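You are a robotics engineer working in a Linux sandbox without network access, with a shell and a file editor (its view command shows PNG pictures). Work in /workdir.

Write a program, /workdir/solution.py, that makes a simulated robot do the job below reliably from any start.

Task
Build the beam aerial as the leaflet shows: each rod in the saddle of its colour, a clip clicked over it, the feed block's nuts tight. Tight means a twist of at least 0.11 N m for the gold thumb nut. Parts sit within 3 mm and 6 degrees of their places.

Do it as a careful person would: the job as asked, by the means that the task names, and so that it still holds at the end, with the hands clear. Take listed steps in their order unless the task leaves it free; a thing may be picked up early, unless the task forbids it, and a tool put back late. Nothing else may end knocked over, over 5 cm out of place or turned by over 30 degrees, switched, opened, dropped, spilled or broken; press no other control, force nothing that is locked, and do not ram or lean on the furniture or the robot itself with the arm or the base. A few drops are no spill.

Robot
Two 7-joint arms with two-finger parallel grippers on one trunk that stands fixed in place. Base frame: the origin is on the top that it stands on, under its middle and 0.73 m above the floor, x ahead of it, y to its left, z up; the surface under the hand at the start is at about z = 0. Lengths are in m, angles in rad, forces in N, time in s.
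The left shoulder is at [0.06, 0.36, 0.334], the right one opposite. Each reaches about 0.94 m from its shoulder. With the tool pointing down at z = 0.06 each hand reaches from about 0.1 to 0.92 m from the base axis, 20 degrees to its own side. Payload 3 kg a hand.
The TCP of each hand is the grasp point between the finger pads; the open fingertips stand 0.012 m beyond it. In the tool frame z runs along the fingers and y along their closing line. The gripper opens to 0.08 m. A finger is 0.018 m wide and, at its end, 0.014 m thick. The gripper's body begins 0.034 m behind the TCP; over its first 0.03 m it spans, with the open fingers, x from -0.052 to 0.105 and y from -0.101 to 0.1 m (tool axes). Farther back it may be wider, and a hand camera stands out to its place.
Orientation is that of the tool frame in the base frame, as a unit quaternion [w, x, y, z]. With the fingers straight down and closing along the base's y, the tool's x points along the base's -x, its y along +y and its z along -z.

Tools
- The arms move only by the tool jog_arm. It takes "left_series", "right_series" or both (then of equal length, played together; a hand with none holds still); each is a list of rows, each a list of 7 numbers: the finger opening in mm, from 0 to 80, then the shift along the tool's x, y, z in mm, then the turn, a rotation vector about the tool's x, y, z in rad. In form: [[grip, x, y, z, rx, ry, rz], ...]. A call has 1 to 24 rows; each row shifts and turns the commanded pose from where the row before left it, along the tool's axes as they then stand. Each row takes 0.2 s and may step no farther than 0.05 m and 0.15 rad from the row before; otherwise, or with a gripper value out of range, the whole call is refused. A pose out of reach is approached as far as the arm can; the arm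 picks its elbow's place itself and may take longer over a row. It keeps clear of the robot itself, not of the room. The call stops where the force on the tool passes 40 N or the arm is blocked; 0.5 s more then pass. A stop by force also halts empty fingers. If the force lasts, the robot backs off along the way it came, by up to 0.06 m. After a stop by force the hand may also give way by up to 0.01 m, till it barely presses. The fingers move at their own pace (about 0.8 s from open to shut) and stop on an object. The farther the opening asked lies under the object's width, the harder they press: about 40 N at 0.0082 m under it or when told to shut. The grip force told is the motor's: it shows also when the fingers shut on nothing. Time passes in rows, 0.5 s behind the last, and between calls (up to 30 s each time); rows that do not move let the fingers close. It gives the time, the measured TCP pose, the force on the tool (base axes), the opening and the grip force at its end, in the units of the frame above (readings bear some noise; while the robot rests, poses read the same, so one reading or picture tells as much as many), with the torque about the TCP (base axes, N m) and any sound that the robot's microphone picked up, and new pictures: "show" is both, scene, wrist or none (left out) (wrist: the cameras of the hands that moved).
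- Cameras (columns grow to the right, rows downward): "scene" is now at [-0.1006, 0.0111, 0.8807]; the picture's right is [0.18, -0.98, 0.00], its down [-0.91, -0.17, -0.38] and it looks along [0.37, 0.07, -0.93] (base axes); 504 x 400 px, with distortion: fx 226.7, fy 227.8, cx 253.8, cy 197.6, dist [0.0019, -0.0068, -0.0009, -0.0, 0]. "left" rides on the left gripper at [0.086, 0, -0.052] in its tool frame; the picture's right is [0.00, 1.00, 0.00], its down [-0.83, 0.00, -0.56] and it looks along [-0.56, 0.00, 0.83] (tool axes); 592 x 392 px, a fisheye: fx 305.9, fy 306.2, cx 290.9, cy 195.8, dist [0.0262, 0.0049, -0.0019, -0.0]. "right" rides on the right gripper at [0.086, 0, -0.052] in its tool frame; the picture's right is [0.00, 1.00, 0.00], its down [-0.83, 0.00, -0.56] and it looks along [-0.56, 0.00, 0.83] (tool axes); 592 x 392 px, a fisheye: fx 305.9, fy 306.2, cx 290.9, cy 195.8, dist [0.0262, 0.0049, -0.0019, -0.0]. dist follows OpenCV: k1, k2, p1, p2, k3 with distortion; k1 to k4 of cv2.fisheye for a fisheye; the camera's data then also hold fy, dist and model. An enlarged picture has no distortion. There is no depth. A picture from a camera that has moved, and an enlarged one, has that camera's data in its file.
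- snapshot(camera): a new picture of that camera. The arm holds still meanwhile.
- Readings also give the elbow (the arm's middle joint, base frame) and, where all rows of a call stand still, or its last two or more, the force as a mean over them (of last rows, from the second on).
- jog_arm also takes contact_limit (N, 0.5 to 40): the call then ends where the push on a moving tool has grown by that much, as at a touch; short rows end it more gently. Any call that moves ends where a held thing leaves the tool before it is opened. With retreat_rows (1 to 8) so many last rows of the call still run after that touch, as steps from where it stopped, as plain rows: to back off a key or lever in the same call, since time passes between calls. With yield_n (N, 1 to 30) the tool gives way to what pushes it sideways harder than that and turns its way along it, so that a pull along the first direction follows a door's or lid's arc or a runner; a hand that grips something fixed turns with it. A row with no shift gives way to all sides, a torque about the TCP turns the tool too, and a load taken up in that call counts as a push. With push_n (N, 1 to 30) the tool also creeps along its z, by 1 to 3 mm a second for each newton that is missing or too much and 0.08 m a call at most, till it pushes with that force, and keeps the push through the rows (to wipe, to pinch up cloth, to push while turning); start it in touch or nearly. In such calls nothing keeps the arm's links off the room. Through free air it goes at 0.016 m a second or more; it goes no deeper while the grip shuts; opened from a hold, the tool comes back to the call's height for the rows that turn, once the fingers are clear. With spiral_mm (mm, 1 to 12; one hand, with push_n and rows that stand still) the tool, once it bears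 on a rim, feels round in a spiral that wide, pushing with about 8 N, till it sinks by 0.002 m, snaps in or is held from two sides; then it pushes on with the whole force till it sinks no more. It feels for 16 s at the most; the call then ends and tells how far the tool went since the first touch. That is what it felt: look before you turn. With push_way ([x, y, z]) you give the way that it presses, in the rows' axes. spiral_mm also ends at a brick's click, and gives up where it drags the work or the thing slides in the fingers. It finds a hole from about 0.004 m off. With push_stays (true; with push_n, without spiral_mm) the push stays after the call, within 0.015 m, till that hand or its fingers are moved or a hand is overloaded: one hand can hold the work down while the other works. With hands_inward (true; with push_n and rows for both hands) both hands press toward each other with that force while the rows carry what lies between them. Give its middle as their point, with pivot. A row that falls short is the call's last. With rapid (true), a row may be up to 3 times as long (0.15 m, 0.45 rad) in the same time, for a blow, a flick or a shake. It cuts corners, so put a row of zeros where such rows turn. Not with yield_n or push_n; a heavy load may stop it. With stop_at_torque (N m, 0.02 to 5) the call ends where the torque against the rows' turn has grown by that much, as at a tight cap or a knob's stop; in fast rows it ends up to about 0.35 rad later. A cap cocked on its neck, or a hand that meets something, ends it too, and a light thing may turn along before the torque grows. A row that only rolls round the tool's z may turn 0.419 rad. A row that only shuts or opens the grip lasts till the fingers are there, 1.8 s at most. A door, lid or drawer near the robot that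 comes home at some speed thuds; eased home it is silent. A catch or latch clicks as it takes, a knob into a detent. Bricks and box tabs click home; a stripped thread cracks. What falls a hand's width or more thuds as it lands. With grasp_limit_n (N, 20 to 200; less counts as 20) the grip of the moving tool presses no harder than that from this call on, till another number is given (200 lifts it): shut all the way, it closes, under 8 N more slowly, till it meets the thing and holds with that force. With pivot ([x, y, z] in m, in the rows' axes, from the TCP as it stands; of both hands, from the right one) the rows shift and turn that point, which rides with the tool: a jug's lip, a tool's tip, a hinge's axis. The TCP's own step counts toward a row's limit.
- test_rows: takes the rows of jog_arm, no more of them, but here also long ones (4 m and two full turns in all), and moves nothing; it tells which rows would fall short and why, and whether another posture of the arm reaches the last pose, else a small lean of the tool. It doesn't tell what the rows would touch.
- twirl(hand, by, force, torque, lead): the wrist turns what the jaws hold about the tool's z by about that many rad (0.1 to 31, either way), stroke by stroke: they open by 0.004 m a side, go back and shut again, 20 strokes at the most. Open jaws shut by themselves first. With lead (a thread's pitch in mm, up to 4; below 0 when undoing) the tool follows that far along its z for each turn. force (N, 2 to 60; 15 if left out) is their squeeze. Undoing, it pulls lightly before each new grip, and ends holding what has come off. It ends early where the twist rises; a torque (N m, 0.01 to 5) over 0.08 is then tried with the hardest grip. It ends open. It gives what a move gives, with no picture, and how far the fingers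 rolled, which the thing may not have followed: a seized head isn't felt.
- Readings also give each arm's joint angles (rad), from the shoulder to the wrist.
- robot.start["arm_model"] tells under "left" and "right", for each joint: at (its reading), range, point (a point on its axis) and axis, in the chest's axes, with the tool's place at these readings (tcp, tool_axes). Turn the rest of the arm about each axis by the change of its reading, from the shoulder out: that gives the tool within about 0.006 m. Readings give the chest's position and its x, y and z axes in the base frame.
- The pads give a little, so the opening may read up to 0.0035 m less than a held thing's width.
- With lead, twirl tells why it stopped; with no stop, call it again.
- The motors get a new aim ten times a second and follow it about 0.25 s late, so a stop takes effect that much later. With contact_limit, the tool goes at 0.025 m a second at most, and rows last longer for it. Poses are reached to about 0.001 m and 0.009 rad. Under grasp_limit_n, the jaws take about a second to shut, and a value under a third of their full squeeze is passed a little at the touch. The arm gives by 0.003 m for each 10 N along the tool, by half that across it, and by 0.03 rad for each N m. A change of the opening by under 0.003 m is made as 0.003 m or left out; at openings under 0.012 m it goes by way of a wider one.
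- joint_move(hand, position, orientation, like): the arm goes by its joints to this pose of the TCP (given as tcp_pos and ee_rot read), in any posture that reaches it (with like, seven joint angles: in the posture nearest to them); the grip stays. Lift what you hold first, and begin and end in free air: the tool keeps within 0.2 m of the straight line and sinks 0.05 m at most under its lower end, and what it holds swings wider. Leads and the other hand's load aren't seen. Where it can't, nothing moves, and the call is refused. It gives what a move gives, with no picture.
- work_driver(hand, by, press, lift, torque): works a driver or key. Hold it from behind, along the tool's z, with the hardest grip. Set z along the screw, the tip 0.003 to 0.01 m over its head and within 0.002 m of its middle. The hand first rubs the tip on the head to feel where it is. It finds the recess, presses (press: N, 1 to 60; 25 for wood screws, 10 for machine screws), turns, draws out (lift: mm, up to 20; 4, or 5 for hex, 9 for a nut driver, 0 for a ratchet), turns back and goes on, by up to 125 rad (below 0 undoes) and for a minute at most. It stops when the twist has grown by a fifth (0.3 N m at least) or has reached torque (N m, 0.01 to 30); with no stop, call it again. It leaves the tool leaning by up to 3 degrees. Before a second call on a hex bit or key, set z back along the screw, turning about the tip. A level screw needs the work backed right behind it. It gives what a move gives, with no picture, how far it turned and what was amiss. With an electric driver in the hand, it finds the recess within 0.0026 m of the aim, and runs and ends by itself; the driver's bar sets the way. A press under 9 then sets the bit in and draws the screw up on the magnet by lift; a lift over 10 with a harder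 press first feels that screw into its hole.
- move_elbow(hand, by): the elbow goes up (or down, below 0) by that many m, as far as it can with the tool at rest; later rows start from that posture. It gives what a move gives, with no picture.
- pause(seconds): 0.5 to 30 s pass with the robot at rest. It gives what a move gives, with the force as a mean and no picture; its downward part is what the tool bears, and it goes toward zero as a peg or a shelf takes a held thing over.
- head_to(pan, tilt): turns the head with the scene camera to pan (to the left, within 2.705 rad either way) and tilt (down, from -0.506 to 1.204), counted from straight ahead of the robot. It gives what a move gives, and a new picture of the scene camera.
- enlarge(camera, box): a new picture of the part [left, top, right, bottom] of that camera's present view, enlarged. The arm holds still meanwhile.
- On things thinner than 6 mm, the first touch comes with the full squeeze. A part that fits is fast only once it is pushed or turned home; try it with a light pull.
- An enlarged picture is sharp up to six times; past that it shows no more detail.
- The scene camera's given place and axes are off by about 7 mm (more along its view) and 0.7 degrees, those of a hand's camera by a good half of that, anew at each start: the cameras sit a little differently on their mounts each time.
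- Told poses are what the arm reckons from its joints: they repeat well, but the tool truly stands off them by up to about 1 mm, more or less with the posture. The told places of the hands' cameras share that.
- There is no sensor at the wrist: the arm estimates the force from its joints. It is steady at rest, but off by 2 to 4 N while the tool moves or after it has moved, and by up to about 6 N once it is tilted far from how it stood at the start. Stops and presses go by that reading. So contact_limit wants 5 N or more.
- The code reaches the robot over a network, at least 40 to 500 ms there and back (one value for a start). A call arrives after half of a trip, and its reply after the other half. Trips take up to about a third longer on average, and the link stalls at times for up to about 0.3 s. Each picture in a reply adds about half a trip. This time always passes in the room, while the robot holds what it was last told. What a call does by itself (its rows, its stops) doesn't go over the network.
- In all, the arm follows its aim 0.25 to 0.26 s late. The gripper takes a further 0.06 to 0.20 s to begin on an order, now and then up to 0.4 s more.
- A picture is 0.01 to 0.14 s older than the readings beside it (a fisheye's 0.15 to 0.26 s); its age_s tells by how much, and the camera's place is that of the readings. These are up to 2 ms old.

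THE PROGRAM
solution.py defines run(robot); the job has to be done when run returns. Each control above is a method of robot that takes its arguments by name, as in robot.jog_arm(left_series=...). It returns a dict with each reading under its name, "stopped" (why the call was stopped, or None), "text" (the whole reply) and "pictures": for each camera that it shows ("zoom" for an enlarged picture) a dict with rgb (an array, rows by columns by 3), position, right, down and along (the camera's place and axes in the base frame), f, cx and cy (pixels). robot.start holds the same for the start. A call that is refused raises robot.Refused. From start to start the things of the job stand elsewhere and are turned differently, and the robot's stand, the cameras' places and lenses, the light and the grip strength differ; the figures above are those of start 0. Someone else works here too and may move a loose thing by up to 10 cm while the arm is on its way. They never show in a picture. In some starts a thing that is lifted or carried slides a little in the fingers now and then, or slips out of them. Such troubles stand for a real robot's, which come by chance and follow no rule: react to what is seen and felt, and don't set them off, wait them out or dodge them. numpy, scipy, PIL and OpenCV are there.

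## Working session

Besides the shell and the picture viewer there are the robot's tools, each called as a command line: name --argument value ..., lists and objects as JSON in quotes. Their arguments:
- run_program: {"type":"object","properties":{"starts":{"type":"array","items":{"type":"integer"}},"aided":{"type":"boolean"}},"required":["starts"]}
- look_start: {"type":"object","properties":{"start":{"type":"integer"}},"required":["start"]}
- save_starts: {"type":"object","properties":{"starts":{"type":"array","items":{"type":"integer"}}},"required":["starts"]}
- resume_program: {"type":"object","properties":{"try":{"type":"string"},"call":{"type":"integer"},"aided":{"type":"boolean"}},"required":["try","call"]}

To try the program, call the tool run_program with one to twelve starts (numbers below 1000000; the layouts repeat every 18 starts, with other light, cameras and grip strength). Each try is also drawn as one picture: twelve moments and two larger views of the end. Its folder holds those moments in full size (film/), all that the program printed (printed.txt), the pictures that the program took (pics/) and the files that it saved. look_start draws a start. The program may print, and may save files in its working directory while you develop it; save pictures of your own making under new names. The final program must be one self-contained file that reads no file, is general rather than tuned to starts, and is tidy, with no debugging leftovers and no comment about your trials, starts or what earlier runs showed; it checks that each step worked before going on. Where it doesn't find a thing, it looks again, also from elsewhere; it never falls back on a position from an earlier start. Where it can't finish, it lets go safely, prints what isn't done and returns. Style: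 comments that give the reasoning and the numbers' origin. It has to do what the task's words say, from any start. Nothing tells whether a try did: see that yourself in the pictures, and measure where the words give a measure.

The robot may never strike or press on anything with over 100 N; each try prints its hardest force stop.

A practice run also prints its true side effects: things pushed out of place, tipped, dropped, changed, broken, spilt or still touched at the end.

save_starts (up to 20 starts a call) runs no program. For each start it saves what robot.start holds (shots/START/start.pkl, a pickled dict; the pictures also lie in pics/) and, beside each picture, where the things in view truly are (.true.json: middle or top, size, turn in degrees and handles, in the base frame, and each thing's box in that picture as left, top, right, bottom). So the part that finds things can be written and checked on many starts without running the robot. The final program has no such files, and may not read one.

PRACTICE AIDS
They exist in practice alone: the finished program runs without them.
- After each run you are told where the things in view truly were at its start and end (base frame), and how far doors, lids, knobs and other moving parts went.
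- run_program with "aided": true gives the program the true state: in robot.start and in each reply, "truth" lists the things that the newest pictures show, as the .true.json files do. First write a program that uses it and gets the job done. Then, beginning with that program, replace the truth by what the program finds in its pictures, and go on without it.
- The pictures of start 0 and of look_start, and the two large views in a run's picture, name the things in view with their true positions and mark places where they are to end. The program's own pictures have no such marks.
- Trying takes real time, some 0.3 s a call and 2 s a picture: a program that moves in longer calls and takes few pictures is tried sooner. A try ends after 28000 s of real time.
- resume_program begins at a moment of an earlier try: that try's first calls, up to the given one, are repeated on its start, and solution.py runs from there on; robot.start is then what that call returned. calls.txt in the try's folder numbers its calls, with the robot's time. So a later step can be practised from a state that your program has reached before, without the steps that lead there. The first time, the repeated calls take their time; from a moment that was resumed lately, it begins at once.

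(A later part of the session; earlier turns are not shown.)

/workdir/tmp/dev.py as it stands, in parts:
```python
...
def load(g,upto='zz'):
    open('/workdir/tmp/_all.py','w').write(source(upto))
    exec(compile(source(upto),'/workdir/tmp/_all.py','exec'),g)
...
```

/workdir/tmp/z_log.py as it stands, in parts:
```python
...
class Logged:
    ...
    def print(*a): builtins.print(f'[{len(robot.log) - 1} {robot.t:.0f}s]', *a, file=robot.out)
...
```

```bash
cd /workdir; cat src/h_room.py src/i_arm.py
```

```text
# ----------------------------------------------------------------------------------------
# What the hands and arms have to keep clear of.
# ----------------------------------------------------------------------------------------

# One half of the hand as boxes in the tool frame: spans in x, |y| and z, in mm, measured with
# the other hand's camera. The first three are a finger, and move out by half the opening.
HAND_BOXES = np.array([
    [(-9.5, 9.5), (0, 14), (-5, 12)], [(-10, 10), (2, 20), (-14, -5)],
    [(-11, 11), (6, 26), (-34, -14)],
    [(-20, 20), (0, 103), (-80, -34)], [(-30, 30), (0, 105), (-125, -80)],  # body, with its cable
    [(-52, -20), (0, 15), (-78, -44)],  # the box on its back
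    [(75, 109), (0, 13), (-80, -48)], [(20, 80), (0, 8), (-98, -67)],  # camera and bracket
    [(-45, 45), (0, 90), (-150, -108)]]) * MM  # last link
FINGER_TRAVEL = np.array([[[0], [0.5 * (k < 3)], [0]] for k in range(len(HAND_BOXES))])
HALF_HAND = [box(*spans, "black") for spans in HAND_BOXES[:4] / MM]  # what its own camera sees
TRAVEL_HEIGHT = 0.115  # the aerial is 79 mm tall, the tape measure 67 mm


def hand_outline():
    """Points on the boxes' edges, at most 18 mm apart, and the way each moves with the jaws."""
    points = []
    for (spans, travel), side in itertools.product(zip(HAND_BOXES, FINGER_TRAVEL), (-1, 1)):
        for axis in range(3):
            ticks = list(spans)
            ticks[axis] = np.linspace(*spans[axis], int(np.ptp(spans[axis]) / (18 * MM)) + 2)
            points += [(x, side * y, z, 0, side * travel[1, 0], 0)
                       for x, y, z in itertools.product(*ticks)]
    return np.hsplit(np.unique(points, axis=0), 2)


HAND_POINTS, HAND_TRAVEL = hand_outline()


def hand_points(opening):
    return HAND_POINTS + opening * HAND_TRAVEL


def hand_gap(T, opening, points):
    """How far the nearest of the points is from the hand at T."""
    if not len(points):
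        return 1.0
    local = (points - T[:3, 3]) @ T[:3, :3]
    local[:, 1] = np.abs(local[:, 1])
    boxes = HAND_BOXES + opening * FINGER_TRAVEL
    out = np.maximum(np.abs(local[:, None] - boxes.mean(2)) - np.ptp(boxes, axis=2) / 2, 0)
    return np.sqrt(np.einsum("pbi,pbi->pb", out, out).min())


def raised(T, points):
    """T, lifted till these points of the tool frame are all at travel height."""
    return shift(z=max(0.0, TRAVEL_HEIGHT - carry(T, points)[:, 2].min())) @ T


def capsule_gap(points, first, second, radius):
    along = second - first
    offsets = points[..., None, :] - first
    share = np.clip(np.einsum("...ci,ci->...c", offsets, along) / (along ** 2).sum(1), 0, 1)
    offsets = offsets - share[..., None] * along
    return (np.sqrt(np.einsum("...i,...i->...", offsets, offsets)) - radius).min(-1)


def trunk(chains):
    """The robot's fixed parts as capsules: the head's post with its foot, plate and mast, and
    under each shoulder the column with its base."""
    capsules = [((0, 0, 0), (0, 0, 0.03), 0.055), ((-0.08, 0, 0.07), (0.04, 0, 0.07), 0.028),
                ((0, 0, 0.08), (-0.16, 0, 0.85), 0.022)]
    for chain in chains:
        foot = chain.shoulder * [1, 1, 0]
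        capsules += [(foot, chain.shoulder, 0.075),
                     (foot + [-0.06, 0, 0], foot + [-0.08, 0, 0.02], 0.1)]
    return [np.array(column, float) for column in zip(*capsules)]


class Part:
    def __init__(self, kind, T):
        self.kind, self.pose = kind, T
        self.seat = None
        self.held = False
        self.tries = 0  # at getting it out of the growing aerial's way


class Room:
    def __init__(self, chains):
        self.chains = chains
        self.trunk = trunk(chains.values())
        self.boom = self.leaflet = None
        self.parts = []
        self.clutter = np.zeros((0, 3))  # points on things that don't belong to the job

    def loose(self, kind=None):
        return [part for part in self.parts
                if not (part.seat or part.held) and kind in (None, part.kind)]

    def built(self, seat):
        return next((part for part in self.parts if part.seat is seat), None)

    def things(self, *without):
        """Shapes and poses of all that is known to stand on the bench."""
        known = [(part.kind, part.pose) for part in self.parts
                 if part not in without and not part.held]
        return known + [("boom", self.boom), ("leaflet", self.leaflet)]

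    def solids(self, without=None):
        return [(SHAPES[kind], T) for kind, T in self.things(without)]

    def cloud(self, *without, seats=()):
        """Their surfaces as points, with these seats filled."""
        things = self.things(*without)
        things += [(seat.kind, self.boom @ seat.pose) for seat in seats if not self.built(seat)]
        return cKDTree(np.vstack([self.clutter] + [carry(T, SKINS[kind]) for kind, T in things]))

    def off_boom(self, point):
        """The distance from the boom's axis, as seen from above."""
        x, y, _ = carry(inverse(self.boom), point)
        return np.hypot(x - np.clip(x, -0.256, 0.232), y)

    def wall_gap(self, points):
        """The wall runs along the boom, right behind the leaflet's prop."""
        behind = self.boom[:3, 1] @ (self.leaflet - self.boom)[:3, 3] + 0.193
        return behind - (points - self.boom[:3, 3]) @ self.boom[:3, 1]

    def gap(self, points, other_arm):
        """The room that points have before they come too near something big. The robot itself
        stops about 25 mm short of its own body; 8 mm cover the error of the leaflet's pose."""
        capsules = [np.concatenate(pair) for pair in zip(self.trunk, other_arm)]
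        gap = np.minimum(capsule_gap(points, *capsules) - 0.025, self.wall_gap(points) - 0.02)
        return np.minimum(gap, LEAFLET_ROOM.gap(carry(inverse(self.leaflet), points)) - 0.008)


# ----------------------------------------------------------------------------------------
# One arm: its readings, moves and camera.
# ----------------------------------------------------------------------------------------

class Setback(Exception):
    """A step didn't work out; it can be planned anew from how things now stand. The weight
    tells how much that counts towards giving the step up."""

    def __init__(self, what, weight=1):
        super().__init__(what)
        self.weight = weight


class Arm:
    def __init__(self, robot, hand, room):
        self.robot, self.hand, self.room, self.chain = robot, hand, room, room.chains[hand]
        self.sounds = ""  # what the microphone has picked up lately
        self.note(robot.start)
        self.aim, self.opening = self.tcp, min(self.width, 0.08)
        self.lens = robot.start["pictures"][hand]
        self.mount = inverse(self.tcp) @ View(self.lens).told
        self.fix = None  # the camera's true pose in the told one, once calibrated
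        self.boom = None  # the boom's pose as this arm reckons it
        self.table = table_colour(self.lens["rgb"])
        self.other = None
        self.park = self.joints
        self.trail = []  # the postures that the arm has come by since it was parked
        self.arrived, self.stopped = True, None  # how the last move ended
        self.load, self.grip = None, None  # the part held and its pose in the tool frame

    def note(self, reply):
        w, x, y, z = reply[self.hand + "_ee_rot"]
        self.tcp = pose(reply[self.hand + "_tcp_pos"], Rotation.from_quat([x, y, z, w]).as_matrix())
        self.width = reply[self.hand + "_gripper_width"]
        self.joints = np.array(reply[self.hand + "_joint angles"])
        self.sounds += "".join(line for line in reply.get("text", "").splitlines() if "heard" in line)
        return reply

    def outline(self):
        """Points on the hand and on what it holds, in the tool frame."""
        if self.load is None:
            return hand_points(self.opening)
        return np.vstack([hand_points(self.width), carry(self.grip, SKINS[self.load.kind][::4])])

    def solids(self):
        """The hand as its own camera sees it: shapes and poses."""
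        halves = [self.tcp, self.tcp @ turn(z=np.pi)]
        return ([(HALF_HAND[:3], T @ shift(y=self.width / 2)) for T in halves]
                + [(HALF_HAND[3:], T) for T in halves])

    def choose_park(self):
        """The idle arm waits high up and as far round to its own side as the wall allows. There
        it is out of the other arm's way and out of the head's view of the bench."""
        for azimuth in np.arange(80, -61, -10) * DEG * np.sign(self.chain.shoulder[1]):
            at = self.chain.shoulder * [1, 1, 0] + carry(turn(z=azimuth), (0.4, 0, 0.72))
            T = downward(at, azimuth + np.pi / 2)
            found = self.room.wall_gap(carry(T, HAND_POINTS)).min() > 0.06 and self.posture(T)
            if found:
                self.park = found[1]
                return

    def link_gap(self, joints, other_joints):
        """The room left round the links from the elbow on, for a stack of postures. They stay
        above all that lies on the bench."""
        first, second, radius = self.chain.links(joints)
        link = np.array([2, 2, 3, 3, 3, 3, 4, 4, 5, 5])
        share = np.array([0, 1, 0, 0.25, 0.5, 0.75, 0, 1, 0, 1])[:, None]
        points = first[:, link] + share * (second - first)[:, link]
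        others = self.other.chain.links(other_joints)
        gap = (np.minimum(self.room.gap(points, others), points[..., 2] - 0.04) - radius[link]).min(1)
        # joint_move keeps the wrist's middle 0.22 m from the axis of the other shoulder.
        wrists = (first[:, 4] + second[:, 4]) / 2
        return np.minimum(gap, capsule_gap(wrists, others[0][1:2], others[1][1:2], 0.222))

    def posture(self, T, ways=(), spare=0.08):
        """The easiest posture at T from which the arm can follow each way, a list of poses,
        while the other arm is parked. Gives its cost and the joints at the first way's end."""
        chain = self.chain

        def ranked(lasts):
            found = chain.postures(T, lasts)
            found = found[chain.spare(found) > spare]
            strain = chain.strain(found)
            found, strain = found[strain < 5], strain[strain < 5]
            gap = self.link_gap(found, self.other.park) if len(found) else strain
            cost = strain + 0.5 * ramp(gap, 0.03, 0)
            return [(cost[k], found[k]) for k in np.argsort(cost) if gap[k] > 0]

        coarse = ranked(np.arange(chain.low[6], chain.high[6], 4 * DEG))
        if not coarse:
            return None
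        fine = ranked(coarse[0][1][6] + np.linspace(-3, 3, 25) * DEG)
        for cost, joints in fine[:1] + coarse[2:14:4]:
            ends = [self.traced(joints, T, way, spare) for way in ways or [[]]]
            if all(end is not None for end in ends):
                return cost, ends[0]
        return None

    def traced(self, joints, T, way, spare):
        """The joints after jogging from T along the way, or None if something is in the way."""
        passed = [joints]
        for A, B in zip([T, *way], way):
            for step in between(A, B, 0.05, 0.3):
                passed.append(self.chain.follow(passed[-1], step))
                if passed[-1] is None or self.chain.spare(passed[-1]) < spare / 2:
                    return None
        passed = np.array(passed)
        clear = self.link_gap(passed, self.other.park).min() > 0
        return passed[-1] if clear and (not way or self.chain.agility(passed).min() > 0.11) else None

    def route(self, goal, seed=0):
        """Postures that lead to the goal on straight lines in joint space, high enough over the
        bench and clear of the big things, or None."""
        outline, other = self.outline(), self.other.chain.links(self.other.joints)

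        def gap(path):
            tools = self.chain.forward(path)[0]
            points = outline @ tools[:, :3, :3].transpose(0, 2, 1) + tools[:, None, :3, 3]
            height = points[..., 2].min(1) - 0.08
            return np.min([height, self.room.gap(points, other).min(1),
                           self.link_gap(path, self.other.joints)], 0)

        def clear(a, b):
            share = np.linspace(0, 1, int(np.abs(b - a).max() / 0.1) + 6)[:, None]
            # 15 mm to spare, but for the first and last stretch if an end has less.
            need = np.minimum(0.015, np.minimum(ends[0] + 0.02 * norm(a + share * (b - a) - start),
                                                ends[1] + 0.02 * norm(a + share * (b - a) - goal)))
            return all((gap((a + share * (b - a))[k::3]) > need[k::3] - 0.004).all() for k in range(3))

        start = self.joints
        ends = gap(np.array([start, goal]))
        if not seed and clear(start, goal):
            return [goal]
        rng = np.random.default_rng(seed)
        vias = start + rng.uniform(0, 1, (400, 1)) * (goal - start)
        vias += rng.normal(0, 1, vias.shape) * rng.uniform(0.05, 0.7, (400, 1))
        vias = vias.clip(self.chain.low + 0.1, self.chain.high - 0.1)
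        vias = vias[np.argsort(norm(vias - start) + norm(vias - goal))]
        tilts = self.chain.forward(np.vstack([start, goal, vias]))[0][:, 2, 2]
        vias = vias[tilts[2:] < tilts[:2].max() + 0.25]  # The hand keeps pointing down.
        vias = vias[gap(vias) > 0.02]
        firsts, lasts = [], []
        for via in vias:
            onward, back = clear(start, via), clear(via, goal)
            if onward and back:
                return [via, goal]
            firsts += [via] * onward
            lasts += [via] * back
        for first, last in itertools.product(firsts[:12], lasts[:12]):
            if clear(first, last):
                return [first, last, goal]
        return None

    def swing(self, joints, again=True):
        """Goes to a posture on the straight line in joint space, and tells whether that was allowed.
        Where that line takes the tool 0.2 m off the straight line in space, or 0.05 m under its
        lower end, joint_move would pick a way of its own; so such a line is gone in halves."""
        start = self.joints
        tools = self.chain.forward(np.linspace(start, joints, 15))[0]
        T, path, halves = tools[-1], tools[:, :3, 3], ((start + joints) / 2, joints)
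        if (norm(path - np.linspace(path[0], path[-1], 15)).max() > 0.16
                or path[:, 2].min() < path[[0, -1], 2].min() - 0.03):
            return all(self.swing(half, again) for half in halves)
        try:
            reply = self.note(self.robot.joint_move(
                hand=self.hand, position=T[:3, 3].tolist(), like=joints.tolist(),
                orientation=np.roll(Rotation.from_matrix(T[:3, :3]).as_quat(), 1).tolist()))
        except self.robot.Refused:
            return again and all(self.swing(half, False) for half in halves)
        self.trail.append(start)
        self.arrived = not reply["stopped"] and apart(self.tcp, T)[0] < 0.005
        self.aim = T if self.arrived else self.tcp
        self.check_load()
        if not self.arrived:
            raise Setback(f"the {self.hand} arm was stopped: {reply['stopped']}")
        return True

    def travel(self, joints):
        """Parks the other arm and goes to the posture, if need be by way of its own park."""
        self.other.retire()
        if not self.move_to(joints):
            self.retire()
            if not self.move_to(joints):
                raise Setback(f"no way for the {self.hand} arm")

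    def retire(self):
        """Goes to the park. Where it finds no way there, it first goes back as it came."""
        trail = self.trail[:]
        while not self.move_to(self.park):
            if not (trail and self.swing(trail.pop())):
                raise Setback(f"no way back for the {self.hand} arm")
        self.trail.clear()

    def stands_at(self, joints):
        """Joints 1 and 3 can make up for each other, so it is the links that count."""
        here, there = (self.chain.forward(q) for q in (self.joints, joints))
        return np.abs(here[0] - there[0]).max() < 0.012 and norm(here[1] - there[1]).max() < 0.02

    def is_near(self, T):
        distance, angle = apart(self.tcp, T)
        return distance < 0.025 and angle < 16 * DEG

    def move_to(self, joints):
        """Tells whether the arm got there."""
        if self.stands_at(joints):
            return True
        self.rise()
        routes = (self.route(joints, seed) for seed in range(3))
        return any(route and all(self.swing(via) for via in route) for route in routes)

    def check_load(self):
        """The thinnest hold, on a rod's shaft, is 6 mm wide."""
        if self.load and self.width < 2 * MM:
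            self.room.parts.remove(self.load)
            self.load = None
            raise Setback("the part slipped out of the fingers")

    def rise(self):
        above = raised(self.aim, self.outline())
        if above[2, 3] - self.aim[2, 3] > 0.008:
            self.go(above)

    def go(self, *poses, step=0.035, opening=None, still=0, **more):
        """Jogs through the poses, then stands for some rows. Gives the reply; self.arrived
        tells whether the tool got there."""
        if opening is not None:
            self.opening = opening
        moves = []
        for goal in poses:
            for T in between(self.aim, goal, step, 0.12):
                move = inverse(self.aim) @ T
                moves.append([*move[:3, 3] / MM, *rotvec(move)])
                self.aim = T
        rows = [[float(v) for v in (self.opening / MM, *move)] for move in moves + [[0] * 6] * still]
        for first in range(0, len(rows), 24):  # A call takes 24 rows at the most.
            reply = self.note(self.robot.jog_arm(
                **{self.hand + "_series": rows[first:first + 24]}, **more))
            if reply["stopped"]:
                break
        distance, angle = apart(self.aim, self.tcp)
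        self.stopped = reply["stopped"]
        self.arrived = not self.stopped and distance < 2.5 * MM and angle < 1.5 * DEG
        if not self.arrived:
            self.aim = self.tcp  # Rows go on from where the arm stopped.
        self.check_load()
        return reply

    def press(self, force, **more):
        """Pushes straight down and eases off again. Gives the tool's pose under the push."""
        self.go(still=8, push_n=force, push_way=(-self.aim[2, :3]).tolist(), **more)
        pressed = self.tcp
        if not self.stopped:  # A stop has taken the push off already.
            # The arm gives by 0.3 mm to the N, so its aim has gone that much deeper than the tool.
            self.aim = shift(z=-0.3 * MM * force) @ pressed
            self.go(shift(z=-0.5 * MM) @ pressed, step=3 * MM)
        self.aim = self.tcp
        return pressed

    def jaws(self, opening):
        return self.go(opening=opening, still=1)

    def camera_at(self, T):
        """The hand's camera as it would stand with the tool at T."""
        told = T @ self.mount
        axes = dict(zip(("right", "down", "along", "position"), told[:3].T))
        return View({**self.lens, **axes}, self.fix)

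    def look(self, points=None):
        """A picture, enlarged round the points if any are given."""
        if points is None:
            return View(self.robot.snapshot(camera=self.hand)["pictures"][self.hand], self.fix)
        return enlarged(self.robot, self.hand, self.camera_at(self.tcp), points, self.fix)


def enlarged(robot, camera, view, points, fix):
    """A new, square picture of the part of the view that shows the points."""
    pixels = view.project(points)
    low, high = pixels.min(0), pixels.max(0)
    half = np.clip((high - low).max() / 2, view.size[0] / 20, view.size.min() / 2)
    middle = np.clip((low + high) / 2, half, view.size - half)
    frame = [int(v) for v in (*middle - half, *middle + half)]
    return View(robot.enlarge(camera=camera, box=frame)["pictures"]["zoom"], fix)
```

```bash
cd /workdir; cat tmp/plan_test.py | head -70; python3 - <<'E'
import json,glob
f=sorted(glob.glob('shots/0/pics/*scene*.true.json'))[0]
d=json.load(open(f)); print(type(d), len(d)); 
for t in (d if isinstance(d,list) else list(d.items()))[:8]: print(str(t)[:300])
E
cat tmp/g.sh tmp/o.sh; ls runs | tail -3; ls runs/$(ls runs | tail -1)
```

```text
import sys; sys.path.insert(0,'/workdir/tmp')
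from dev import *
load(globals())
LAY=pickle.load(open('/workdir/tmp/layouts.pkl','rb'))
if not any(k=='yellow' for k,T in LAY[11]['parts']): LAY[11]['parts'].append(('yellow',pose((0.156,-0.564,0.007),(0,0,1.0))))
if sum(k=='nut' for k,T in LAY[12]['parts'])<2: LAY[12]['parts'].append(('nut',pose((0.147,0,0.007))))
class Fake:
    class Refused(Exception): pass
    def __init__(s,n): s.start=pickle.load(open(f'/workdir/shots/{n}/start.pkl','rb'))
class FakeBench:
    def __init__(s,room): s.room=room
    def ok(s,P,r):
        room=s.room; loc=carry(inverse(room.boom),P); yc=(inverse(room.boom)@room.leaflet)[0,3]
        return (room.wall_gap(P)>r)&(room.wall_gap(P)<0.83-r)&(np.abs(loc[:,0]-yc)<0.55)&(capsule_gap(P,*room.trunk)>r)&(LEAFLET_ROOM.gap(carry(inverse(room.leaflet),P))>r)&(P[:,0]>0)
    def spots(s):
        g=np.array([(x,y,0) for x in np.arange(0,0.8,0.03) for y in np.arange(-0.75,0.75,0.03)]); return g[s.ok(g,0.06)]
    def bears(s,P): return s.ok(P,0.03).all()
class FakeJob(Job):
    def __init__(s,n,parts=None):
        super().__init__(Fake(n)); L=LAY[n]; room=s.room
        room.boom=L['boom']; room.leaflet=L['leaflet']@shift(y=-0.095); room.parts=[Part(k,resting(k,T)) for k,T in parts or L['parts']]
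        for a in s.arms: a.choose_park()
        for a in s.arms: a.joints=a.park; a.tcp=a.chain.forward(a.park)[0]
        s.sight.bench=FakeBench(room); s.out=[]; s.stats=dict(moves=0,vias=0,fail=0,travel=0)
        s.sight.search=lambda *a: None
    def forget(s,near=None): raise RuntimeError('stuck')
    def trav(s,a,q):
        for arm,goal in((a.other,a.other.park),(a,q)):
            if np.abs(arm.joints-goal).max()>0.01:
                r=next(filter(None,(arm.route(goal,k) for k in range(3))),None)
                if not r: s.out.append('NOROUTE'); r=[goal]; s.stats['fail']+=1
                s.stats['vias']+=len(r)-1
                for v in r: s.stats['travel']+=1.1+1.5*np.abs(v-arm.joints).max(); arm.joints=v
                arm.tcp=arm.chain.forward(arm.joints)[0]
    def carry_out(s,m,replan,seat):
        a,part=m.arm,m.part; a.opening=m.grasp.opening; s.trav(a,m.joints)
        q=a.traced(a.joints,m.way_in[-1],m.way_in[::-1][1:]+m.way_out,0.0)
        if q is None: s.out.append('TRACE'); s.stats['fail']+=1
        else: a.joints=q
        a.load,a.grip,a.width=part,m.grasp.grip,m.grasp.width; s.trav(a,m.next_joints); a.load=None
        t=m.grasp.tool; lean=np.arcsin(t[2,0])/DEG; roll=np.arcsin(t[2,1])/DEG; slide=norm((m.way_out[1]-m.way_out[0])[:3,3])/MM; skew=apart(part.pose,m.grasp.gripped)[1]/DEG
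        tip=m.seated is None and m.rest[2,2]>part.pose[2,2]+.5
        s.out.append(f"{part.kind[:3]}{a.hand[0].upper()}{'+' if m.seated is not None else '^' if tip else '>'}{m.cost:.1f}"+(f'/l{lean:.0f}' if abs(lean)>1 and not tip else '')+(f'/r{roll:.0f}' if abs(roll)>1 else '')+(f'/k{skew:.0f}' if skew>1 else '')+(f'/s{slide:.0f}' if slide>1 else ''))
        if m.seated is not None: part.seat=seat; part.pose=s.room.boom@m.seated
        else: part.pose=m.rest; part.tries=2
        s.stats['moves']+=1
def play(n,parts=None):
    job=FakeJob(n,parts); t=time.time()
    try: job.build()
    except (Setback,RuntimeError) as e:
        seat=next(x for x in SEATS if not job.room.built(x)); job.out.append(f'FAIL {seat.name} {[p.pose[:2,3].round(3) for p in job.room.loose(seat.kind)]}')
    job.stats['cpu']=time.time()-t
    print(n,{k:round(v) for k,v in job.stats.items()},' '.join(o for o in job.out if not ('+' in o or '^' in o) or '/' in o or (o[4] in '+^' and float(o[5:])>1.8)),flush=True); return job
if __name__=='__main__':
    for n in map(int,sys.argv[1:]): play(n)
<class 'dict'> 2
('time_s', 0.0)
('things', [{'name': 'red aerial rod', 'centre': [0.312, 0.351, 0.007], 'size': [0.014, 0.174, 0.014], 'yaw': 81.0, 'tilt': 0, 'foot_top_z': [0.0, 0.014], 'box': [188, 156, 206, 190]}, {'name': 'orange aerial rod', 'centre': [0.364, -0.305, 0.007], 'size': [0.014, 0.153, 0.014], 'yaw': -81.0, 'tilt'
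#!/bin/sh
# setbacks of all runs of a batch, with repeats counted
for d in /workdir/runs/$1*; do echo "== $(basename $d)"; grep -v "^\[[0-9]* [0-9]*s\]  \|MOVE\|examine\|grasp\|set down\|found\|doubt\|BUILT" $d/out.txt | sed 's/clip on the /c:/; s/ [0-9]*s\]/]/' | awk '{k=$1; $1=""; if($0==l){n++; ks=ks k} else {if(l) print ks l; l=$0; ks=k}} END{print ks l}' | cut -c1-150; grep -o "^\[[0-9]*.*passed its limit at [0-9]* N" $d/out.txt | sed 's/ \..*limit//' ; done
#!/bin/sh
# usage: o.sh RUN [from to]  compact view of out.txt
grep -v "changed by as much\|snapshot taken\|[a-z] stops so far: [0-9]*, the hardest at [0-9]* N$" /workdir/runs/$1/out.txt | awk -v a=${2:-0} -v b=${3:-99999} '{k=substr($1,2)+0; if (k>=a && k<=b) print}' | awk '/REFUSED joint_move/{n++; next} {if(n){print "      (" n " refusals)"; n=0} print}' | sed 's/array//g; s/  */ /g; s/\([0-9]\.[0-9][0-9][0-9]\)[0-9]*/\1/g; s/the commanded pose.*//' | cut -c1-190
021_start477
021_start489
021_start501
calls.txt
film
film.png
log.pkl
out.txt
pics
printed.txt
solution.py
```

```bash
cd /workdir; cat src/b_shapes.py; cat src/e_match.py
```

```text
# ----------------------------------------------------------------------------------------
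# Shapes: unions of convex solids. Sizes are in mm, measured in enlarged pictures.
# ----------------------------------------------------------------------------------------

class Solid:
    """The convex hull of some corners (mm), grown by the radius of its rounded edges."""

    def __init__(self, corners, stuff, radius=0.0):
        self.corners = np.array(corners, float) * MM
        self.stuff, self.radius = stuff, radius * MM
        hull = ConvexHull(self.corners)
        self.planes = np.unique(hull.equations.round(7), axis=0)
        self.planes[:, 3] -= self.radius
        edges = []
        for face, neighbours in enumerate(hull.neighbors):
            for corner, other in enumerate(neighbours):
                n1, n2 = hull.equations[face, :3], hull.equations[other, :3]
                if other > face and n1 @ n2 < 0.9999:
                    a, b = self.corners[np.delete(hull.simplices[face], corner)]
                    count = max(1, round(norm(b - a) / (1.5 * MM)))
                    for t in (np.arange(count) + 0.5) / count:
                        edges.append([a + t * (b - a), unit(b - a), n1, n2])
        # Points along the edges, each with the edge's direction and its two faces' normals.
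        self.points, self.along, self.n1, self.n2 = np.array(edges).transpose(1, 0, 2)
        self.middle = self.corners.mean(0)
        self.reach = norm(self.corners - self.middle).max() + self.radius
        self.hull = self.corners + 0.9 * self.radius * np.sign(self.corners - self.middle)

    def hides(self, eye, points):
        """Which points this solid hides from the eye. Its skin, where its own edges lie,
        doesn't count."""
        offsets = self.planes[:, 3] + 0.1 * MM + 0.45 * self.radius
        at_eye, at_point = self.planes[:, :3] @ eye + offsets, points @ self.planes[:, :3].T + offsets
        with np.errstate(divide="ignore", invalid="ignore"):
            t = at_eye / (at_eye - at_point)
        enter = np.where((at_eye > 0) & (at_point <= 0), t, 0).max(1)
        leave = np.where((at_eye <= 0) & (at_point > 0), t, 1).min(1)
        return (enter < leave) & ~((at_eye > 0) & (at_point > 0)).any(1)

    def gap(self, points):
        """The points' distance from the solid: exact beside a face, a little less at a corner."""
        return (points @ self.planes[:, :3].T + self.planes[:, 3]).max(-1)


def box(x, y, z, stuff, radius=0.0):
    """Each span is (from, to), or a width about zero."""
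    spans = [sorted(s) if np.ndim(s) else (-s / 2, s / 2) for s in (x, y, z)]
    return Solid(list(itertools.product(*[(a + radius, b - radius) for a, b in spans])),
                 stuff, radius)


def lathe(rings, stuff, axis=2, at=(0, 0, 0), sides=20):
    """A round solid through rings of (place along the axis, diameter)."""
    angles = np.arange(sides) * 2 * np.pi / sides
    corners = [np.roll([d / 2 * np.cos(a), d / 2 * np.sin(a), h], axis - 2) + at
               for h, d in rings for a in angles]
    return Solid(corners, stuff)


def cylinder(span, diameter, stuff, **more):
    return lathe([(span[0], diameter), (span[1], diameter)], stuff, **more)


COLOURS = ("red", "orange", "yellow", "green", "blue", "purple")
ROD_LENGTH = dict(zip(COLOURS, (174, 153, 150, 147, 144, 140)))

# Each part has its origin in its middle and, once it is built in, x along the boom and z up.


def rod_shape(colour):
    end = ROD_LENGTH[colour] / 2
    solids = [box(14, 22, 14, colour, 1.0)]
    for s in (-1, 1):
        solids += [cylinder((s * 11, s * (end - 14)), 6, "pale", axis=1, sides=12),
                   cylinder((s * (end - 14), s * end), 7, colour, axis=1, sides=12)]
    return solids


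def block_shape():
    outline = [(sx * (29 + 4 * np.cos(a)), sy * (9 + 4 * np.sin(a)), z) for sx in (-1, 1)
               for sy in (-1, 1) for a in np.linspace(0, np.pi / 2, 5) for z in (-6, 6)]
    return [Solid(outline, "black", 1.0)] + [
        solid for s in (-1, 1) for solid in (
            cylinder((s * 14, s * 82), 6, "orange", axis=1, sides=12),
            cylinder((-7.05, 7.05), 5.6, "hole", at=(s * 22, 0, 0), sides=12))]


def nut_shape():
    return [cylinder((-3.5, 6.5), 17.5, "gold"), cylinder((-6.5, -3.5), 11, "gold"),
            cylinder((-6.55, 6.55), 5.4, "hole", sides=12)]


def clip_shape():
    leg = [(10.45, 6.1), (13.6, 6.1), (13.6, -10.3), (11.5, -10.3), (10.45, -9.3)]
    return [box(27.1, 15.9, (6.1, 10.35), "steel", 0.9)] + [
        Solid([(s * x, y, z) for x, z in leg for y in (-7.95, 7.95)], "steel") for s in (-1, 1)]


SHAPES = {colour: rod_shape(colour) for colour in COLOURS}
SHAPES.update(block=block_shape(), nut=nut_shape(), clip=clip_shape())

# The boom's origin is on the table under the yellow saddle; x runs towards purple.
SADDLE_X = dict(zip(COLOURS, (-227, -67, 0, 67, 134, 201)))
SEAT_X = -147
STUD_X = (SEAT_X - 22, SEAT_X + 22)
STAND_X = (-195.3, 167.6)
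DECK = 52  # height of the saddles' floors and of the feed block's seat
WALL = 58  # height of the saddles' walls and guide posts
STUD_TOP = 77.5


def saddle_shape(colour):
    x = SADDLE_X[colour]
    solids = [box((x - 16, x + 16), 29, (38, DECK), colour, 1.5)]
    for s in (-1, 1):
        solids += [box((x + s * 8.7, x + s * 10), 28.2, (DECK, WALL), colour),
                   box((x - 7.4, x + 7.4), (s * 12.7, s * 14.1), (DECK, WALL), colour)]
        solids += [box((x + s * 10, x + s * 15), (t * 10, t * 13.1), (DECK, WALL), colour)
                   for t in (-1, 1)]
    return solids


def boom_shape():
    solids = [box((-253, 228), 20.3, (30.2, 49.9), "pale", 0.8),
              box((-256.5, -253), 21.6, (29.2, 50.8), "black", 0.8),
              box((228, 231.7), 21.6, (29.2, 50.8), "black", 0.8),
              box((SEAT_X - 35, SEAT_X + 35), 30, (38, DECK), "black", 1.5),
              cylinder((15, 24), 6, "gold", axis=1, at=(SEAT_X, 0, 45), sides=12)]
    solids += [lathe([(DECK, 4.8), (STUD_TOP - 3, 4.8), (STUD_TOP, 1.4)], "gold", at=(x, 0, 0),
                     sides=12) for x in STUD_X]
    for x, s in itertools.product(STAND_X, (-1, 1)):
        solids += [box((x - 10, x + 10), (s * 10, s * 16), (0, 47), "black", 1.0),
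                   box((x - 7.5, x + 7.5), (s * 16, s * 32), (0, 4), "black", 1.0)]
    return solids + [solid for colour in COLOURS for solid in saddle_shape(colour)]


SHAPES["boom"] = boom_shape()

# The leaflet's origin is the middle of its foot, with y towards the wall. The sheet leans back
# by 30 degrees on a prop that ends 193 mm behind.
SHAPES["leaflet"] = [Solid([(x, y + t, z) for x in (-210, 210) for y, z in ((0, 2), (150, 263))
                            for t in (0, 1.5)], "pale")]
LEAFLET_ROOM = Solid([(x, y, z) for x in (-210, 210)
                      for y, z in ((-2, 0), (150, 265), (193, 265), (193, 0))], "pale")


def skin(solids):
    """Points on a shape's surface, about 4 mm apart, its corners among them."""
    solids = [solid for solid in solids if solid.stuff != "hole"]
    points = [solid.hull for solid in solids]
    for solid in solids:
        for a, b, c in solid.hull[ConvexHull(solid.hull).simplices]:
            count = int(max(norm(b - a), norm(c - a)) / (2 * MM)) + 2
            s, t = np.array(np.nonzero(np.tri(count)[::-1]))[..., None] / (count - 1)
            points.append(a + s * (b - a) + t * (c - a))
    points = np.vstack(points)
    return points[np.unique(np.floor(points / (4 * MM)), axis=0, return_index=True)[1]]


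SKINS = {kind: skin(solids) for kind, solids in SHAPES.items()}
CORNERS = {kind: np.vstack([solid.hull for solid in solids]) for kind, solids in SHAPES.items()}


def resting(kind, T):
    """T, raised or lowered till the part touches the bench."""
    return shift(z=-carry(T, CORNERS[kind])[:, 2].min()) @ T


def aloft(T):
    """Whether a part lies on the aerial. On the bench, none has its middle over 14 mm up."""
    return T[2, 3] > 0.016


def lengthwise(middle, axis):
    """The pose of a rod or the block that lies along the axis and isn't rolled about it."""
    y = unit(axis)
    x = unit(np.cross(y, UP))
    return pose(middle, np.column_stack([x, y, np.cross(x, y)]))


class Seat:
    """The place of one part in the aerial: its middle at x and z (mm) on the boom."""

    def __init__(self, name, kind, x, z, needs=None):
        self.name, self.kind, self.needs = name, kind, needs
        self.pose = shift(x * MM, 0, z * MM)


def leaflet_steps():
    """The seats in the leaflet's order: feed block, nuts, rods, clips."""
    block = Seat("feed block", "block", SEAT_X, 59)
    nuts = [Seat(f"thumb nut {k + 1}", "nut", x, 72.5, block) for k, x in enumerate(STUD_X)]
    rods = [Seat(f"{colour} rod", colour, SADDLE_X[colour], 61) for colour in COLOURS]
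    clips = [Seat(f"clip on the {rod.name}", "clip", SADDLE_X[rod.kind], 62.3, rod) for rod in rods]
    return [block, *nuts, *rods, *clips]


SEATS = leaflet_steps()


# ----------------------------------------------------------------------------------------
# Finding shapes by their colours.
# ----------------------------------------------------------------------------------------

TABLE_RGB = np.array([140.0, 105.0, 75.0])  # the bench top in plain light


def table_colour(rgb):
    """The bench's colour in this picture: the densest cluster of colours near its brown."""
    logs = np.log(rgb[::6, ::6].reshape(-1, 3) + 5.0)
    mix = np.array([[1, -1, 0], [0, -1, 1], [0.05, 0.1, 0.05]])  # lightness counts little
    middle = np.log(TABLE_RGB + 5)
    for width in (0.12, 0.09, 0.06, 0.05, 0.04):
        weights = np.exp(-0.5 * (norm((logs - middle) @ mix.T) / width) ** 2) + 1e-12
        middle = weights @ logs / weights.sum()
    return np.exp(middle) - 5


def stuffs(view, table):
    """For each stuff a map, 0 to 1, of where the picture shows it. Scaling the bench to its
    plain colour takes out the camera's cast and exposure; the bench then has a hue of 28
    degrees and a saturation of 0.46, or down to 0.25 in the sun."""
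    scaled = cv2.GaussianBlur(view.rgb.astype(np.float32), (0, 0), 0.6) * (TABLE_RGB / table)
    hue, saturation, value = cv2.split(cv2.cvtColor(scaled.astype(np.float32), cv2.COLOR_RGB2HSV))
    value /= TABLE_RGB[0]
    # Where the camera is dazzled in all three colours, the scaling has only added a false tint.
    saturation *= ramp(view.rgb.min(2).astype(np.float32), 248, 230)

    def tint(middle, width, least):
        off = np.abs((hue - middle + 180) % 360 - 180)
        return (ramp(off, width + 4, width - 4) * ramp(saturation, least - 0.07, least + 0.07)
                * ramp(value, 0.12, 0.25))

    maps = {"red": tint(356, 16, 0.45), "orange": tint(27, 13, 0.66), "yellow": tint(52, 12, 0.45),
            "green": tint(115, 40, 0.3), "blue": tint(213, 20, 0.4), "purple": tint(282, 28, 0.33),
            "pale": ramp(saturation, 0.29, 0.17) * ramp(value, 0.45, 0.7),
            "black": ramp(saturation, 0.38, 0.26) * ramp(value, 0.85, 0.6)}
    # Steel takes on the light's colour, but keeps under half the saturation of the 0.1 m round it.
    zoom = 150 * view.eye[2] / view.f[0]
    coarse = cv2.resize((255 * saturation).astype(np.uint8), None, fx=zoom, fy=zoom, interpolation=cv2.INTER_AREA)
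    around = cv2.resize(cv2.medianBlur(coarse, 15), view.size).clip(72, 120) / 255
    maps["steel"] = ramp(saturation / around, 0.75, 0.5) * ramp(value, 0.4, 0.65)
    maps["gold"] = np.maximum(maps["yellow"], tint(33, 12, 0.68))
    maps["table"] = tint(28, 14, 0.2) * ramp(saturation, 0.68, 0.58)
    return maps


def covered(view, things, grown, capsules=((), (), ())):
    """A map of the pixels that the things and capsules cover, each grown by that many metres."""
    pieces = []
    for solids, T in things:
        for solid in solids:
            # Small solids by their corners; long ones are bent by the lens, so piece by piece.
            points = carry(T, solid.corners if solid.reach < 0.04 else solid.points[::5])
            along = points @ np.linalg.svd(points - points.mean(0), full_matrices=False)[2][0]
            pieces += [(points[(along >= start) & (along < start + 0.08)], grown + solid.radius)
                       for start in np.arange(along.min(), along.max(), 0.07)]
    ball = unit(np.array([p for p in itertools.product((-1, -0.4, 0.4, 1), repeat=3)]))
    for first, second, radius in zip(*capsules):
        centres = np.linspace(first, second, int(norm(second - first) / 0.06) + 2)
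        pieces += [(np.vstack([a + radius * ball, b + radius * ball]), grown)
                   for a, b in zip(centres, centres[1:])]
    mask = np.zeros(view.rgb.shape[:2], np.uint8)
    for points, rim in pieces:
        points = points[unit(points - view.eye) @ view.camera[:3, 2] > 0.2]
        if len(points) > 2:
            hull = cv2.convexHull(view.project(points).clip(-4000, 5000).astype(np.int32))
            width = 2 * rim * view.f[0] / norm(points - view.eye).mean()
            cv2.fillConvexPoly(mask, hull, 1)
            cv2.polylines(mask, [hull], True, 1, 1 + min(100, int(width)))
    return mask


def level_grid(centre, half, cell):
    steps = np.arange(-half, half + 1) * cell
    return np.stack(np.meshgrid(centre[0] + steps, centre[1] + steps, centre[2:]), -1)[:, :, 0]


def peaks(grid, share, least):
    """The places of a map's peaks, the highest first. Broad flat tops are left out: they are
    bigger things, such as the robot, the leaflet or the floor."""
    found = (share > least) & (share >= cv2.dilate(share, np.ones((11, 11), np.uint8)))
    found &= cv2.blur(share, (33, 33)) < 0.6 * share
    return grid[found][np.argsort(-share[found])]


def tops(hulls):
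    """The corners of the level top faces of some solids."""
    return [corners[corners[:, 2] > corners[:, 2].max() - 1.1 * MM] for corners in hulls]


class Patch:
    """A level square through a shape, on which it is tried in several poses and shifts."""

    def __init__(self, solids, poses, centre, slack, cell):
        self.poses, self.cell = [pose(centre) @ T for T in poses], cell
        self.centre = np.mean([T[:3, 3] for T in self.poses], 0)
        self.level = self.centre[2]
        # Seen at a slant, the shape covers up to half as much again.
        self.half = int(1.5 * max(norm(solid.middle) + solid.reach for solid in solids) / cell) + 6
        self.spare = int(slack / cell)
        self.grid = level_grid(self.centre, self.half + self.spare, cell)
        steps = range(-self.spare, self.spare + 1, 1 + self.spare // 9)
        self.moves = np.array(list(itertools.product(steps, repeat=2)))

    def index(self, points):
        return ((points - self.centre)[:, :2] / self.cell + self.half).clip(0, 2 * self.half)

    @staticmethod
    def stride(points):
        return 1 + len(points) // 160

    def cells(self, indices):
        """For each shift, where some of these cells (column, row) lie in the flattened grid."""
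        rows = np.array([1, len(self.grid)])
        return (indices[::self.stride(indices)] @ rows)[None] + ((self.moves + self.spare) @ rows)[:, None]

    def best(self, scores):
        table = np.array([scores(T) for T in self.poses])
        k, move = np.unravel_index(table.argmax(), table.shape)
        return float(table.max()), shift(*self.moves[move] * self.cell) @ self.poses[k]


class Survey:
    """A view's colour maps, less what known things hide, seen from above on level planes."""

    def __init__(self, view, table):
        self.view, self.blockers = view, []
        self.whole = {name: share.astype(np.float32) for name, share in stuffs(view, table).items()}
        self.maps = {name: share.copy() for name, share in self.whole.items()}
        self.maps["seen"] = np.ones(view.rgb.shape[:2], np.float32)

    def hide(self, things, grown, *capsules):
        self.blockers += things
        mask = covered(self.view, things, grown, *capsules) > 0
        for share in self.maps.values():
            share[mask] = 0

    def at(self, name, points):
        pixels = self.view.project(points).astype(np.float32)
        return cv2.remap(self.maps[name], pixels, None, cv2.INTER_LINEAR)

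    def slants(self, grid):
        """For a grid on a level plane, the picture's edges as complex numbers: up to 1 in size,
        at twice the angle of the edge's normal, so that dark to light counts as light to dark."""
        colours = self.view.profile(self.view.project(grid))
        down, right = np.gradient(colours, axis=(0, 1))
        change = 2 * (right + 1j * down)
        seen = cv2.erode(self.at("seen", grid), np.ones((3, 3), np.uint8))
        return seen * (change ** 2).sum(2) / ((np.abs(change) ** 2).sum(2) + EDGE ** 2)

    def plane(self, height, cell):
        eye = self.view.eye
        return level_grid([*eye[:2], height], int(min(0.9, 1.6 * (eye[2] - height)) / cell), cell)

    def blobs(self, name, height, size):
        """Places on the plane at that height round which a fair share of a patch of that size
        shows the stuff."""
        grid = self.plane(height, size / 8)
        return peaks(grid, cv2.GaussianBlur(self.at(name, grid), (0, 0), 3), 0.15)

    def knots(self, height):
        """Places where edges of many directions meet, as at a part but not at a shadow's rim."""
        grid = self.plane(height, 1.5 * MM)
        slants = self.slants(grid)
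        total, real, imaginary = (cv2.GaussianBlur(part.astype(np.float32), (0, 0), 5)
                                  for part in (np.abs(slants), slants.real, slants.imag))
        return peaks(grid, total - np.hypot(real, imaginary), 0.12)

    def onto(self, level, points):
        """Where the eye sees the points on the plane at that height."""
        rays = points - self.view.eye
        return self.view.eye + rays * ((level - self.view.eye[2]) / rays[:, 2:])

    def match(self, solids, poses, centre, slack, cell=MM):
        """Tries each pose, given about the centre, shifted level by up to slack. Gives the best
        with its score: 1 where each stuff fills its outline and ends there."""
        patch, rim = Patch(solids, poses, centre, slack, cell), np.ones((9, 9), np.uint8)
        names = sorted({solid.stuff for solid in solids} & set(self.maps))
        maps = {name: self.at(name, patch.grid).ravel() for name in [*names, "seen"]}

        def share(name, mask):
            cells = patch.cells(np.argwhere(mask)[:, ::-1])
            seen = maps["seen"][cells].sum(1)
            return maps[name][cells].sum(1) / (seen + 1), seen / max(1, cells.shape[1])

        def filled(hulls):
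            mask = np.zeros((2 * patch.half + 1,) * 2, np.uint8)
            for corners in hulls:
                outline = (8 * patch.index(self.onto(patch.level, corners))).astype(np.int32)
                cv2.fillConvexPoly(mask, cv2.convexHull(outline), 1, shift=3)
            return mask

        def scores(T):
            score = 0
            for name in names:
                hulls = [carry(T, solid.hull) for solid in solids if solid.stuff == name]
                whole = filled(hulls)
                # Steel mirrors the bench in its sides, so only its top faces are sure to be pale.
                mask = filled(tops(hulls)) if name == "steel" else whole
                (inside, seen), (outside, _) = share(name, mask), share(name, cv2.dilate(whole, rim) - whole)
                # What is mostly hidden can't vouch for much.
                score += (inside - outside) * ramp(seen, 0.1, 0.6) / len(names)
            return score

        return patch.best(scores)

    def trace(self, solids, poses, centre, slack):
        """As match, but scored by the edges alone. These last where the sun bleaches a colour
        or a face lies in deep shade."""
        patch = Patch(solids, poses, centre, slack, MM)
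        slants, shown = self.slants(patch.grid).ravel(), self.at("seen", patch.grid).ravel()

        def scores(T):
            points, along = edges_from(self.view.eye, solids, T)[:2]
            here, ahead = (self.onto(patch.level, carry(T, points + k * MM * along)) for k in (0, 1))
            normals = np.exp(-2j * bearing((ahead - here).T))[::patch.stride(points)]
            cells = patch.cells(np.rint(patch.index(here)).astype(int))
            seen = shown[cells].mean(1)
            return -(slants[cells] * normals).real.mean(1) / (seen + 0.01) * ramp(seen, 0.1, 0.6)

        return patch.best(scores)

    def shares(self, solids, T, names):
        """For each of the stuffs, the share of the solids' picture that shows it."""
        inside = covered(self.view, [(solids, T)], 0) > 0
        return [self.maps[name][inside].sum() / (self.maps["seen"][inside].sum() + 1) for name in names]

    def on_bench(self, solids, T):
        """Whether it is mostly the bench that shows from 3 to 12 mm round the solids."""
        inner, outer = (covered(self.view, [(solids, T)], width * MM) for width in (3, 12))
        return self.maps["table"][outer > inner].sum() > 0.5 * self.maps["seen"][outer > inner].sum()


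def coloured_spots(surveys, colour, things, grid):
    """The middles of the lumps in a spatial grid that show a colour from two or more sides, other
    than on the known things. Where a view shows the bench, there is nothing in the air."""
    alike = [([solid for solid in solids if solid.stuff == colour], T) for solids, T in things]
    points = grid.reshape(-1, grid.shape[2], 3)
    votes, sights, empty = 0, 0, False
    for survey in surveys:
        view = survey.view
        blur = 2 * MM * view.f[0] / view.eye[2]  # The cameras agree to about 2 mm.
        maps = np.dstack([cv2.GaussianBlur(survey.whole[colour] * (1 - covered(view, alike, 2 * MM)), (0, 0), blur),
                          survey.whole["table"]])
        own, table = cv2.split(cv2.remap(maps, view.project(points).astype(np.float32), None, cv2.INTER_LINEAR))
        votes += own > 0.2
        sights += (own > 0.2)[..., None] * unit(points - view.eye)
        empty |= (own < 0.05) & (table > 0.5)
    # Lines of sight that are 14 degrees apart fix a place well enough.
    filled = (norm(sights) < np.cos(7 * DEG) * votes) & ~empty
    labels, count = ndimage.label(filled.reshape(grid.shape[:3]), np.ones((3, 3, 3)))
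    weights = 3.0 ** votes.reshape(labels.shape)
    return [np.average(grid[labels == k], 0, weights[labels == k]) for k in range(1, min(count, 40) + 1)]


def find_boom(survey):
    """The boom's pose and a score, from the row of its six coloured saddles."""
    spots = np.array([[x * MM, 0, 0.05] for x in SADDLE_X.values()])
    best = 0.0, None
    for colour in ("green", "blue", "purple", "red"):
        for blob in survey.blobs(colour, 0.05, 0.03)[:6]:
            poses = np.array([pose(blob * [1, 1, 0], (0, 0, yaw)) @ shift(-SADDLE_X[colour] * MM)
                              for yaw in np.arange(0, 360, 1.5) * DEG])
            patch = np.array(list(itertools.product((-8, 0, 8), (-8, 0, 8), (0,)))) * MM
            score = np.mean([survey.at(name, np.einsum("nij,pj->npi", poses[:, :3, :3], spot + patch)
                                       + poses[:, None, :3, 3]).mean(1)
                             for name, spot in zip(COLOURS, spots)], 0)
            if score.max() > best[0]:
                best = score.max(), poses[score.argmax()]
    return best
```

```bash
cd /workdir/tmp; export OMP_NUM_THREADS=1 OPENBLAS_NUM_THREADS=1; (timeout 560 python3 plan_test.py 0 1 2 3 4 5 6 7 8 > pt_a.txt 2>&1 &) ; timeout 560 python3 plan_test.py 9 10 11 12 13 14 15 16 17 > pt_b.txt 2>&1; sleep 5; cat pt_a.txt pt_b.txt | cut -c1-220
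```

```text
0 {'moves': 29, 'vias': 23, 'fail': 1, 'travel': 240, 'cpu': 54} purR>2.5/l-28 cliR>3.4/l46/r13/s25 nutR>0.3/l-15 redR+0.7/l14 oraL>0.9/k12 yelL>1.0/l-15/k12 cliL+0.8/l14 TRACE cliR>0.9/l-15/r-5 cliR>0.2/r-5 cliR>0.1
1 {'moves': 27, 'vias': 29, 'fail': 0, 'travel': 252, 'cpu': 36} purR>1.5/l-28/k12 cliR>1.2/l18/k12/s25 redL+1.8/l14 oraL+0.8/l-14 yelL+0.8/l14 greL+2.2/l14 purL+0.7/l14 cliR>0.4/l18/k12 cliR>0.8/l-15/k12 cliL>1.5/l18/k1
2 {'moves': 29, 'vias': 21, 'fail': 0, 'travel': 253, 'cpu': 35} bluL>1.1/l-15/r9/k12/s25 cliL>0.5/l18/k12 bloL>0.5/s25 redR+0.8/l14 yelR>0.7/l18/r-5 purR+1.3/l14/s25 cliL>0.8/r5 cliL>1.6/l18/r-9/k12 cliR>2.4/l47/r9 cliR
3 {'moves': 29, 'vias': 17, 'fail': 0, 'travel': 232, 'cpu': 27} cliL>1.3/l18/r5/k12/s25 cliL>0.1 bloL+0.3/s25 nutL>1.1/l-15/r5 redL>0.7/r9 oraR>0.8/l18/r5 yelR+0.8/l14 bluL>0.6/k12 purR+1.3/l14 cliR+0.6/l14 cliL>1.2/l-1
4 {'moves': 28, 'vias': 16, 'fail': 0, 'travel': 236, 'cpu': 20} purR>0.8/l-15/r-5 cliR>1.2/l18/r5/k12/s25 redL+0.6/l14 bluL+2.1/l-14 purL+0.6/l14 cliR>0.4/l18 cliR>0.3 cliL>0.3/l18 cliL>0.3/r5 cliL>0.8/l18
5 {'moves': 27, 'vias': 15, 'fail': 0, 'travel': 221, 'cpu': 31} purR>1.1/l-15/r-9/k12 cliL^2.4 cliL>0.7/l18/k12 cliL>0.5 bluR>2.0/l48 bluR+0.7/l14 purR+0.8/l14 cliL+0.6/l14 cliL>0.7 cliL>0.6/r-5
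6 {'moves': 33, 'vias': 36, 'fail': 1, 'travel': 285, 'cpu': 73} cliL>0.7 bloR>3.3/l18/r-5/k24/s120 nutR>0.1 yelL>1.1 greL>0.4 greL+0.3/l14 bluL>0.8/l18/s50 purR>1.2/l18/k12 purR+0.9/l14 cliL+0.4/l-14 cliL>0.5/l-15/r-5 T
9 {'moves': 30, 'vias': 19, 'fail': 0, 'travel': 242, 'cpu': 23} bluR>0.5/l-15/s25 cliR>0.6 cliR>0.2 bloR>0.2/l-15 nutL>0.4/l18/r-5/s25 redL>0.9/l18 redL+0.6/l14 oraR+3.0/l14 greR+0.4/s25 purL+1.4/l14 cliL+0.6/l-14 cliR>
10 {'moves': 29, 'vias': 16, 'fail': 0, 'travel': 243, 'cpu': 26} redL>0.3/r5 cliL^1.0/s25 bloL>1.8/l18/r-9/k12/s120 nutR>1.3/l34/s25 yelL>0.8/l18 bluR>0.9/l34 cliR^0.6/s25 cliR>0.8 cliL>1.3/l-15/r5 cliL>0.2/l-15
11 {'moves': 29, 'vias': 13, 'fail': 0, 'travel': 238, 'cpu': 35} cliL>0.1 cliL>0.5/l18/r-5/s25 cliL>0.6 cliL>0.6/l-15/r5/k12 redL>1.1/l18/k12 yelR>0.9/l34 bluR>2.0/l34/r9/k12 bluR+0.6/l14 purR>0.6/l18/s25 purR+0.3/l14 c
12 {'moves': 29, 'vias': 25, 'fail': 1, 'travel': 267, 'cpu': 30} yelL>0.8/r-9 purL>1.0/l-15/s25 cliL>0.9/l-15/r5 cliL>0.1 cliL>0.8/l18/k12 TRACE oraR>1.9/l-15/k12 greL+0.7/l14 bluL+0.6/l-14 cliL+1.0/l-14 cliL>0.6/r5 cli
13 {'moves': 30, 'vias': 15, 'fail': 2, 'travel': 234, 'cpu': 40} purR>0.1 cliR>0.3 cliR>0.6/r5/s25 cliL>0.8 nutR>0.7/l-15 oraL>0.6/l-15 NOROUTE bluR>1.4/l18 bluR+0.8/l14 purR+1.0/l14 cliL>1.2/l34/k12/s25 TRACE cliL>1.7/
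14 {'moves': 29, 'vias': 17, 'fail': 0, 'travel': 229, 'cpu': 23} bluL>0.3 cliL>0.8/l-15 cliL>0.5 redR>0.5/l18/k12 oraR>0.9/l34 greL+1.6/l14 purR>0.9/l18/r5 purR+0.5/l14 cliL>0.2/l18 cliR>1.2/l18 cliR+0.7/l14
15 {'moves': 29, 'vias': 19, 'fail': 0, 'travel': 238, 'cpu': 34} cliL>0.7 cliL>0.4 cliL>2.4/l34/k12 oraR>1.4/l34 yelR>1.1/l18/r-9/k12 yelR+0.2/l14 greL+1.4/l14 bluR+1.2/l14 cliR>1.1/l18 cliR+0.7/l-14 cliR>0.8/r-5 cliR+0
16 {'moves': 30, 'vias': 22, 'fail': 0, 'travel': 281, 'cpu': 43} greL>0.3/l-15 bloL>0.9/l34/s80 nutL>0.3/l-15 redL+0.6/l14 oraR>2.0/l34/r-5 bluR+1.4/l14/s25 cliL>1.5/l34/s25 cliR>0.9/k12 cliL>1.8/l-28/r-5/k12 cliR+0.7/l
17 {'moves': 29, 'vias': 17, 'fail': 1, 'travel': 230, 'cpu': 45} redR>2.2/l34 cliR>0.4/k12 oraR>0.6/r9 TRACE yelR+2.3/l14 bluR+0.7/l-14 purR>1.0/l-28/r-5/k12 purR+0.3/l-14 cliL>1.2/l-15/k12 cliL>0.5/l-15/k12 cliL>1.7/l1
```

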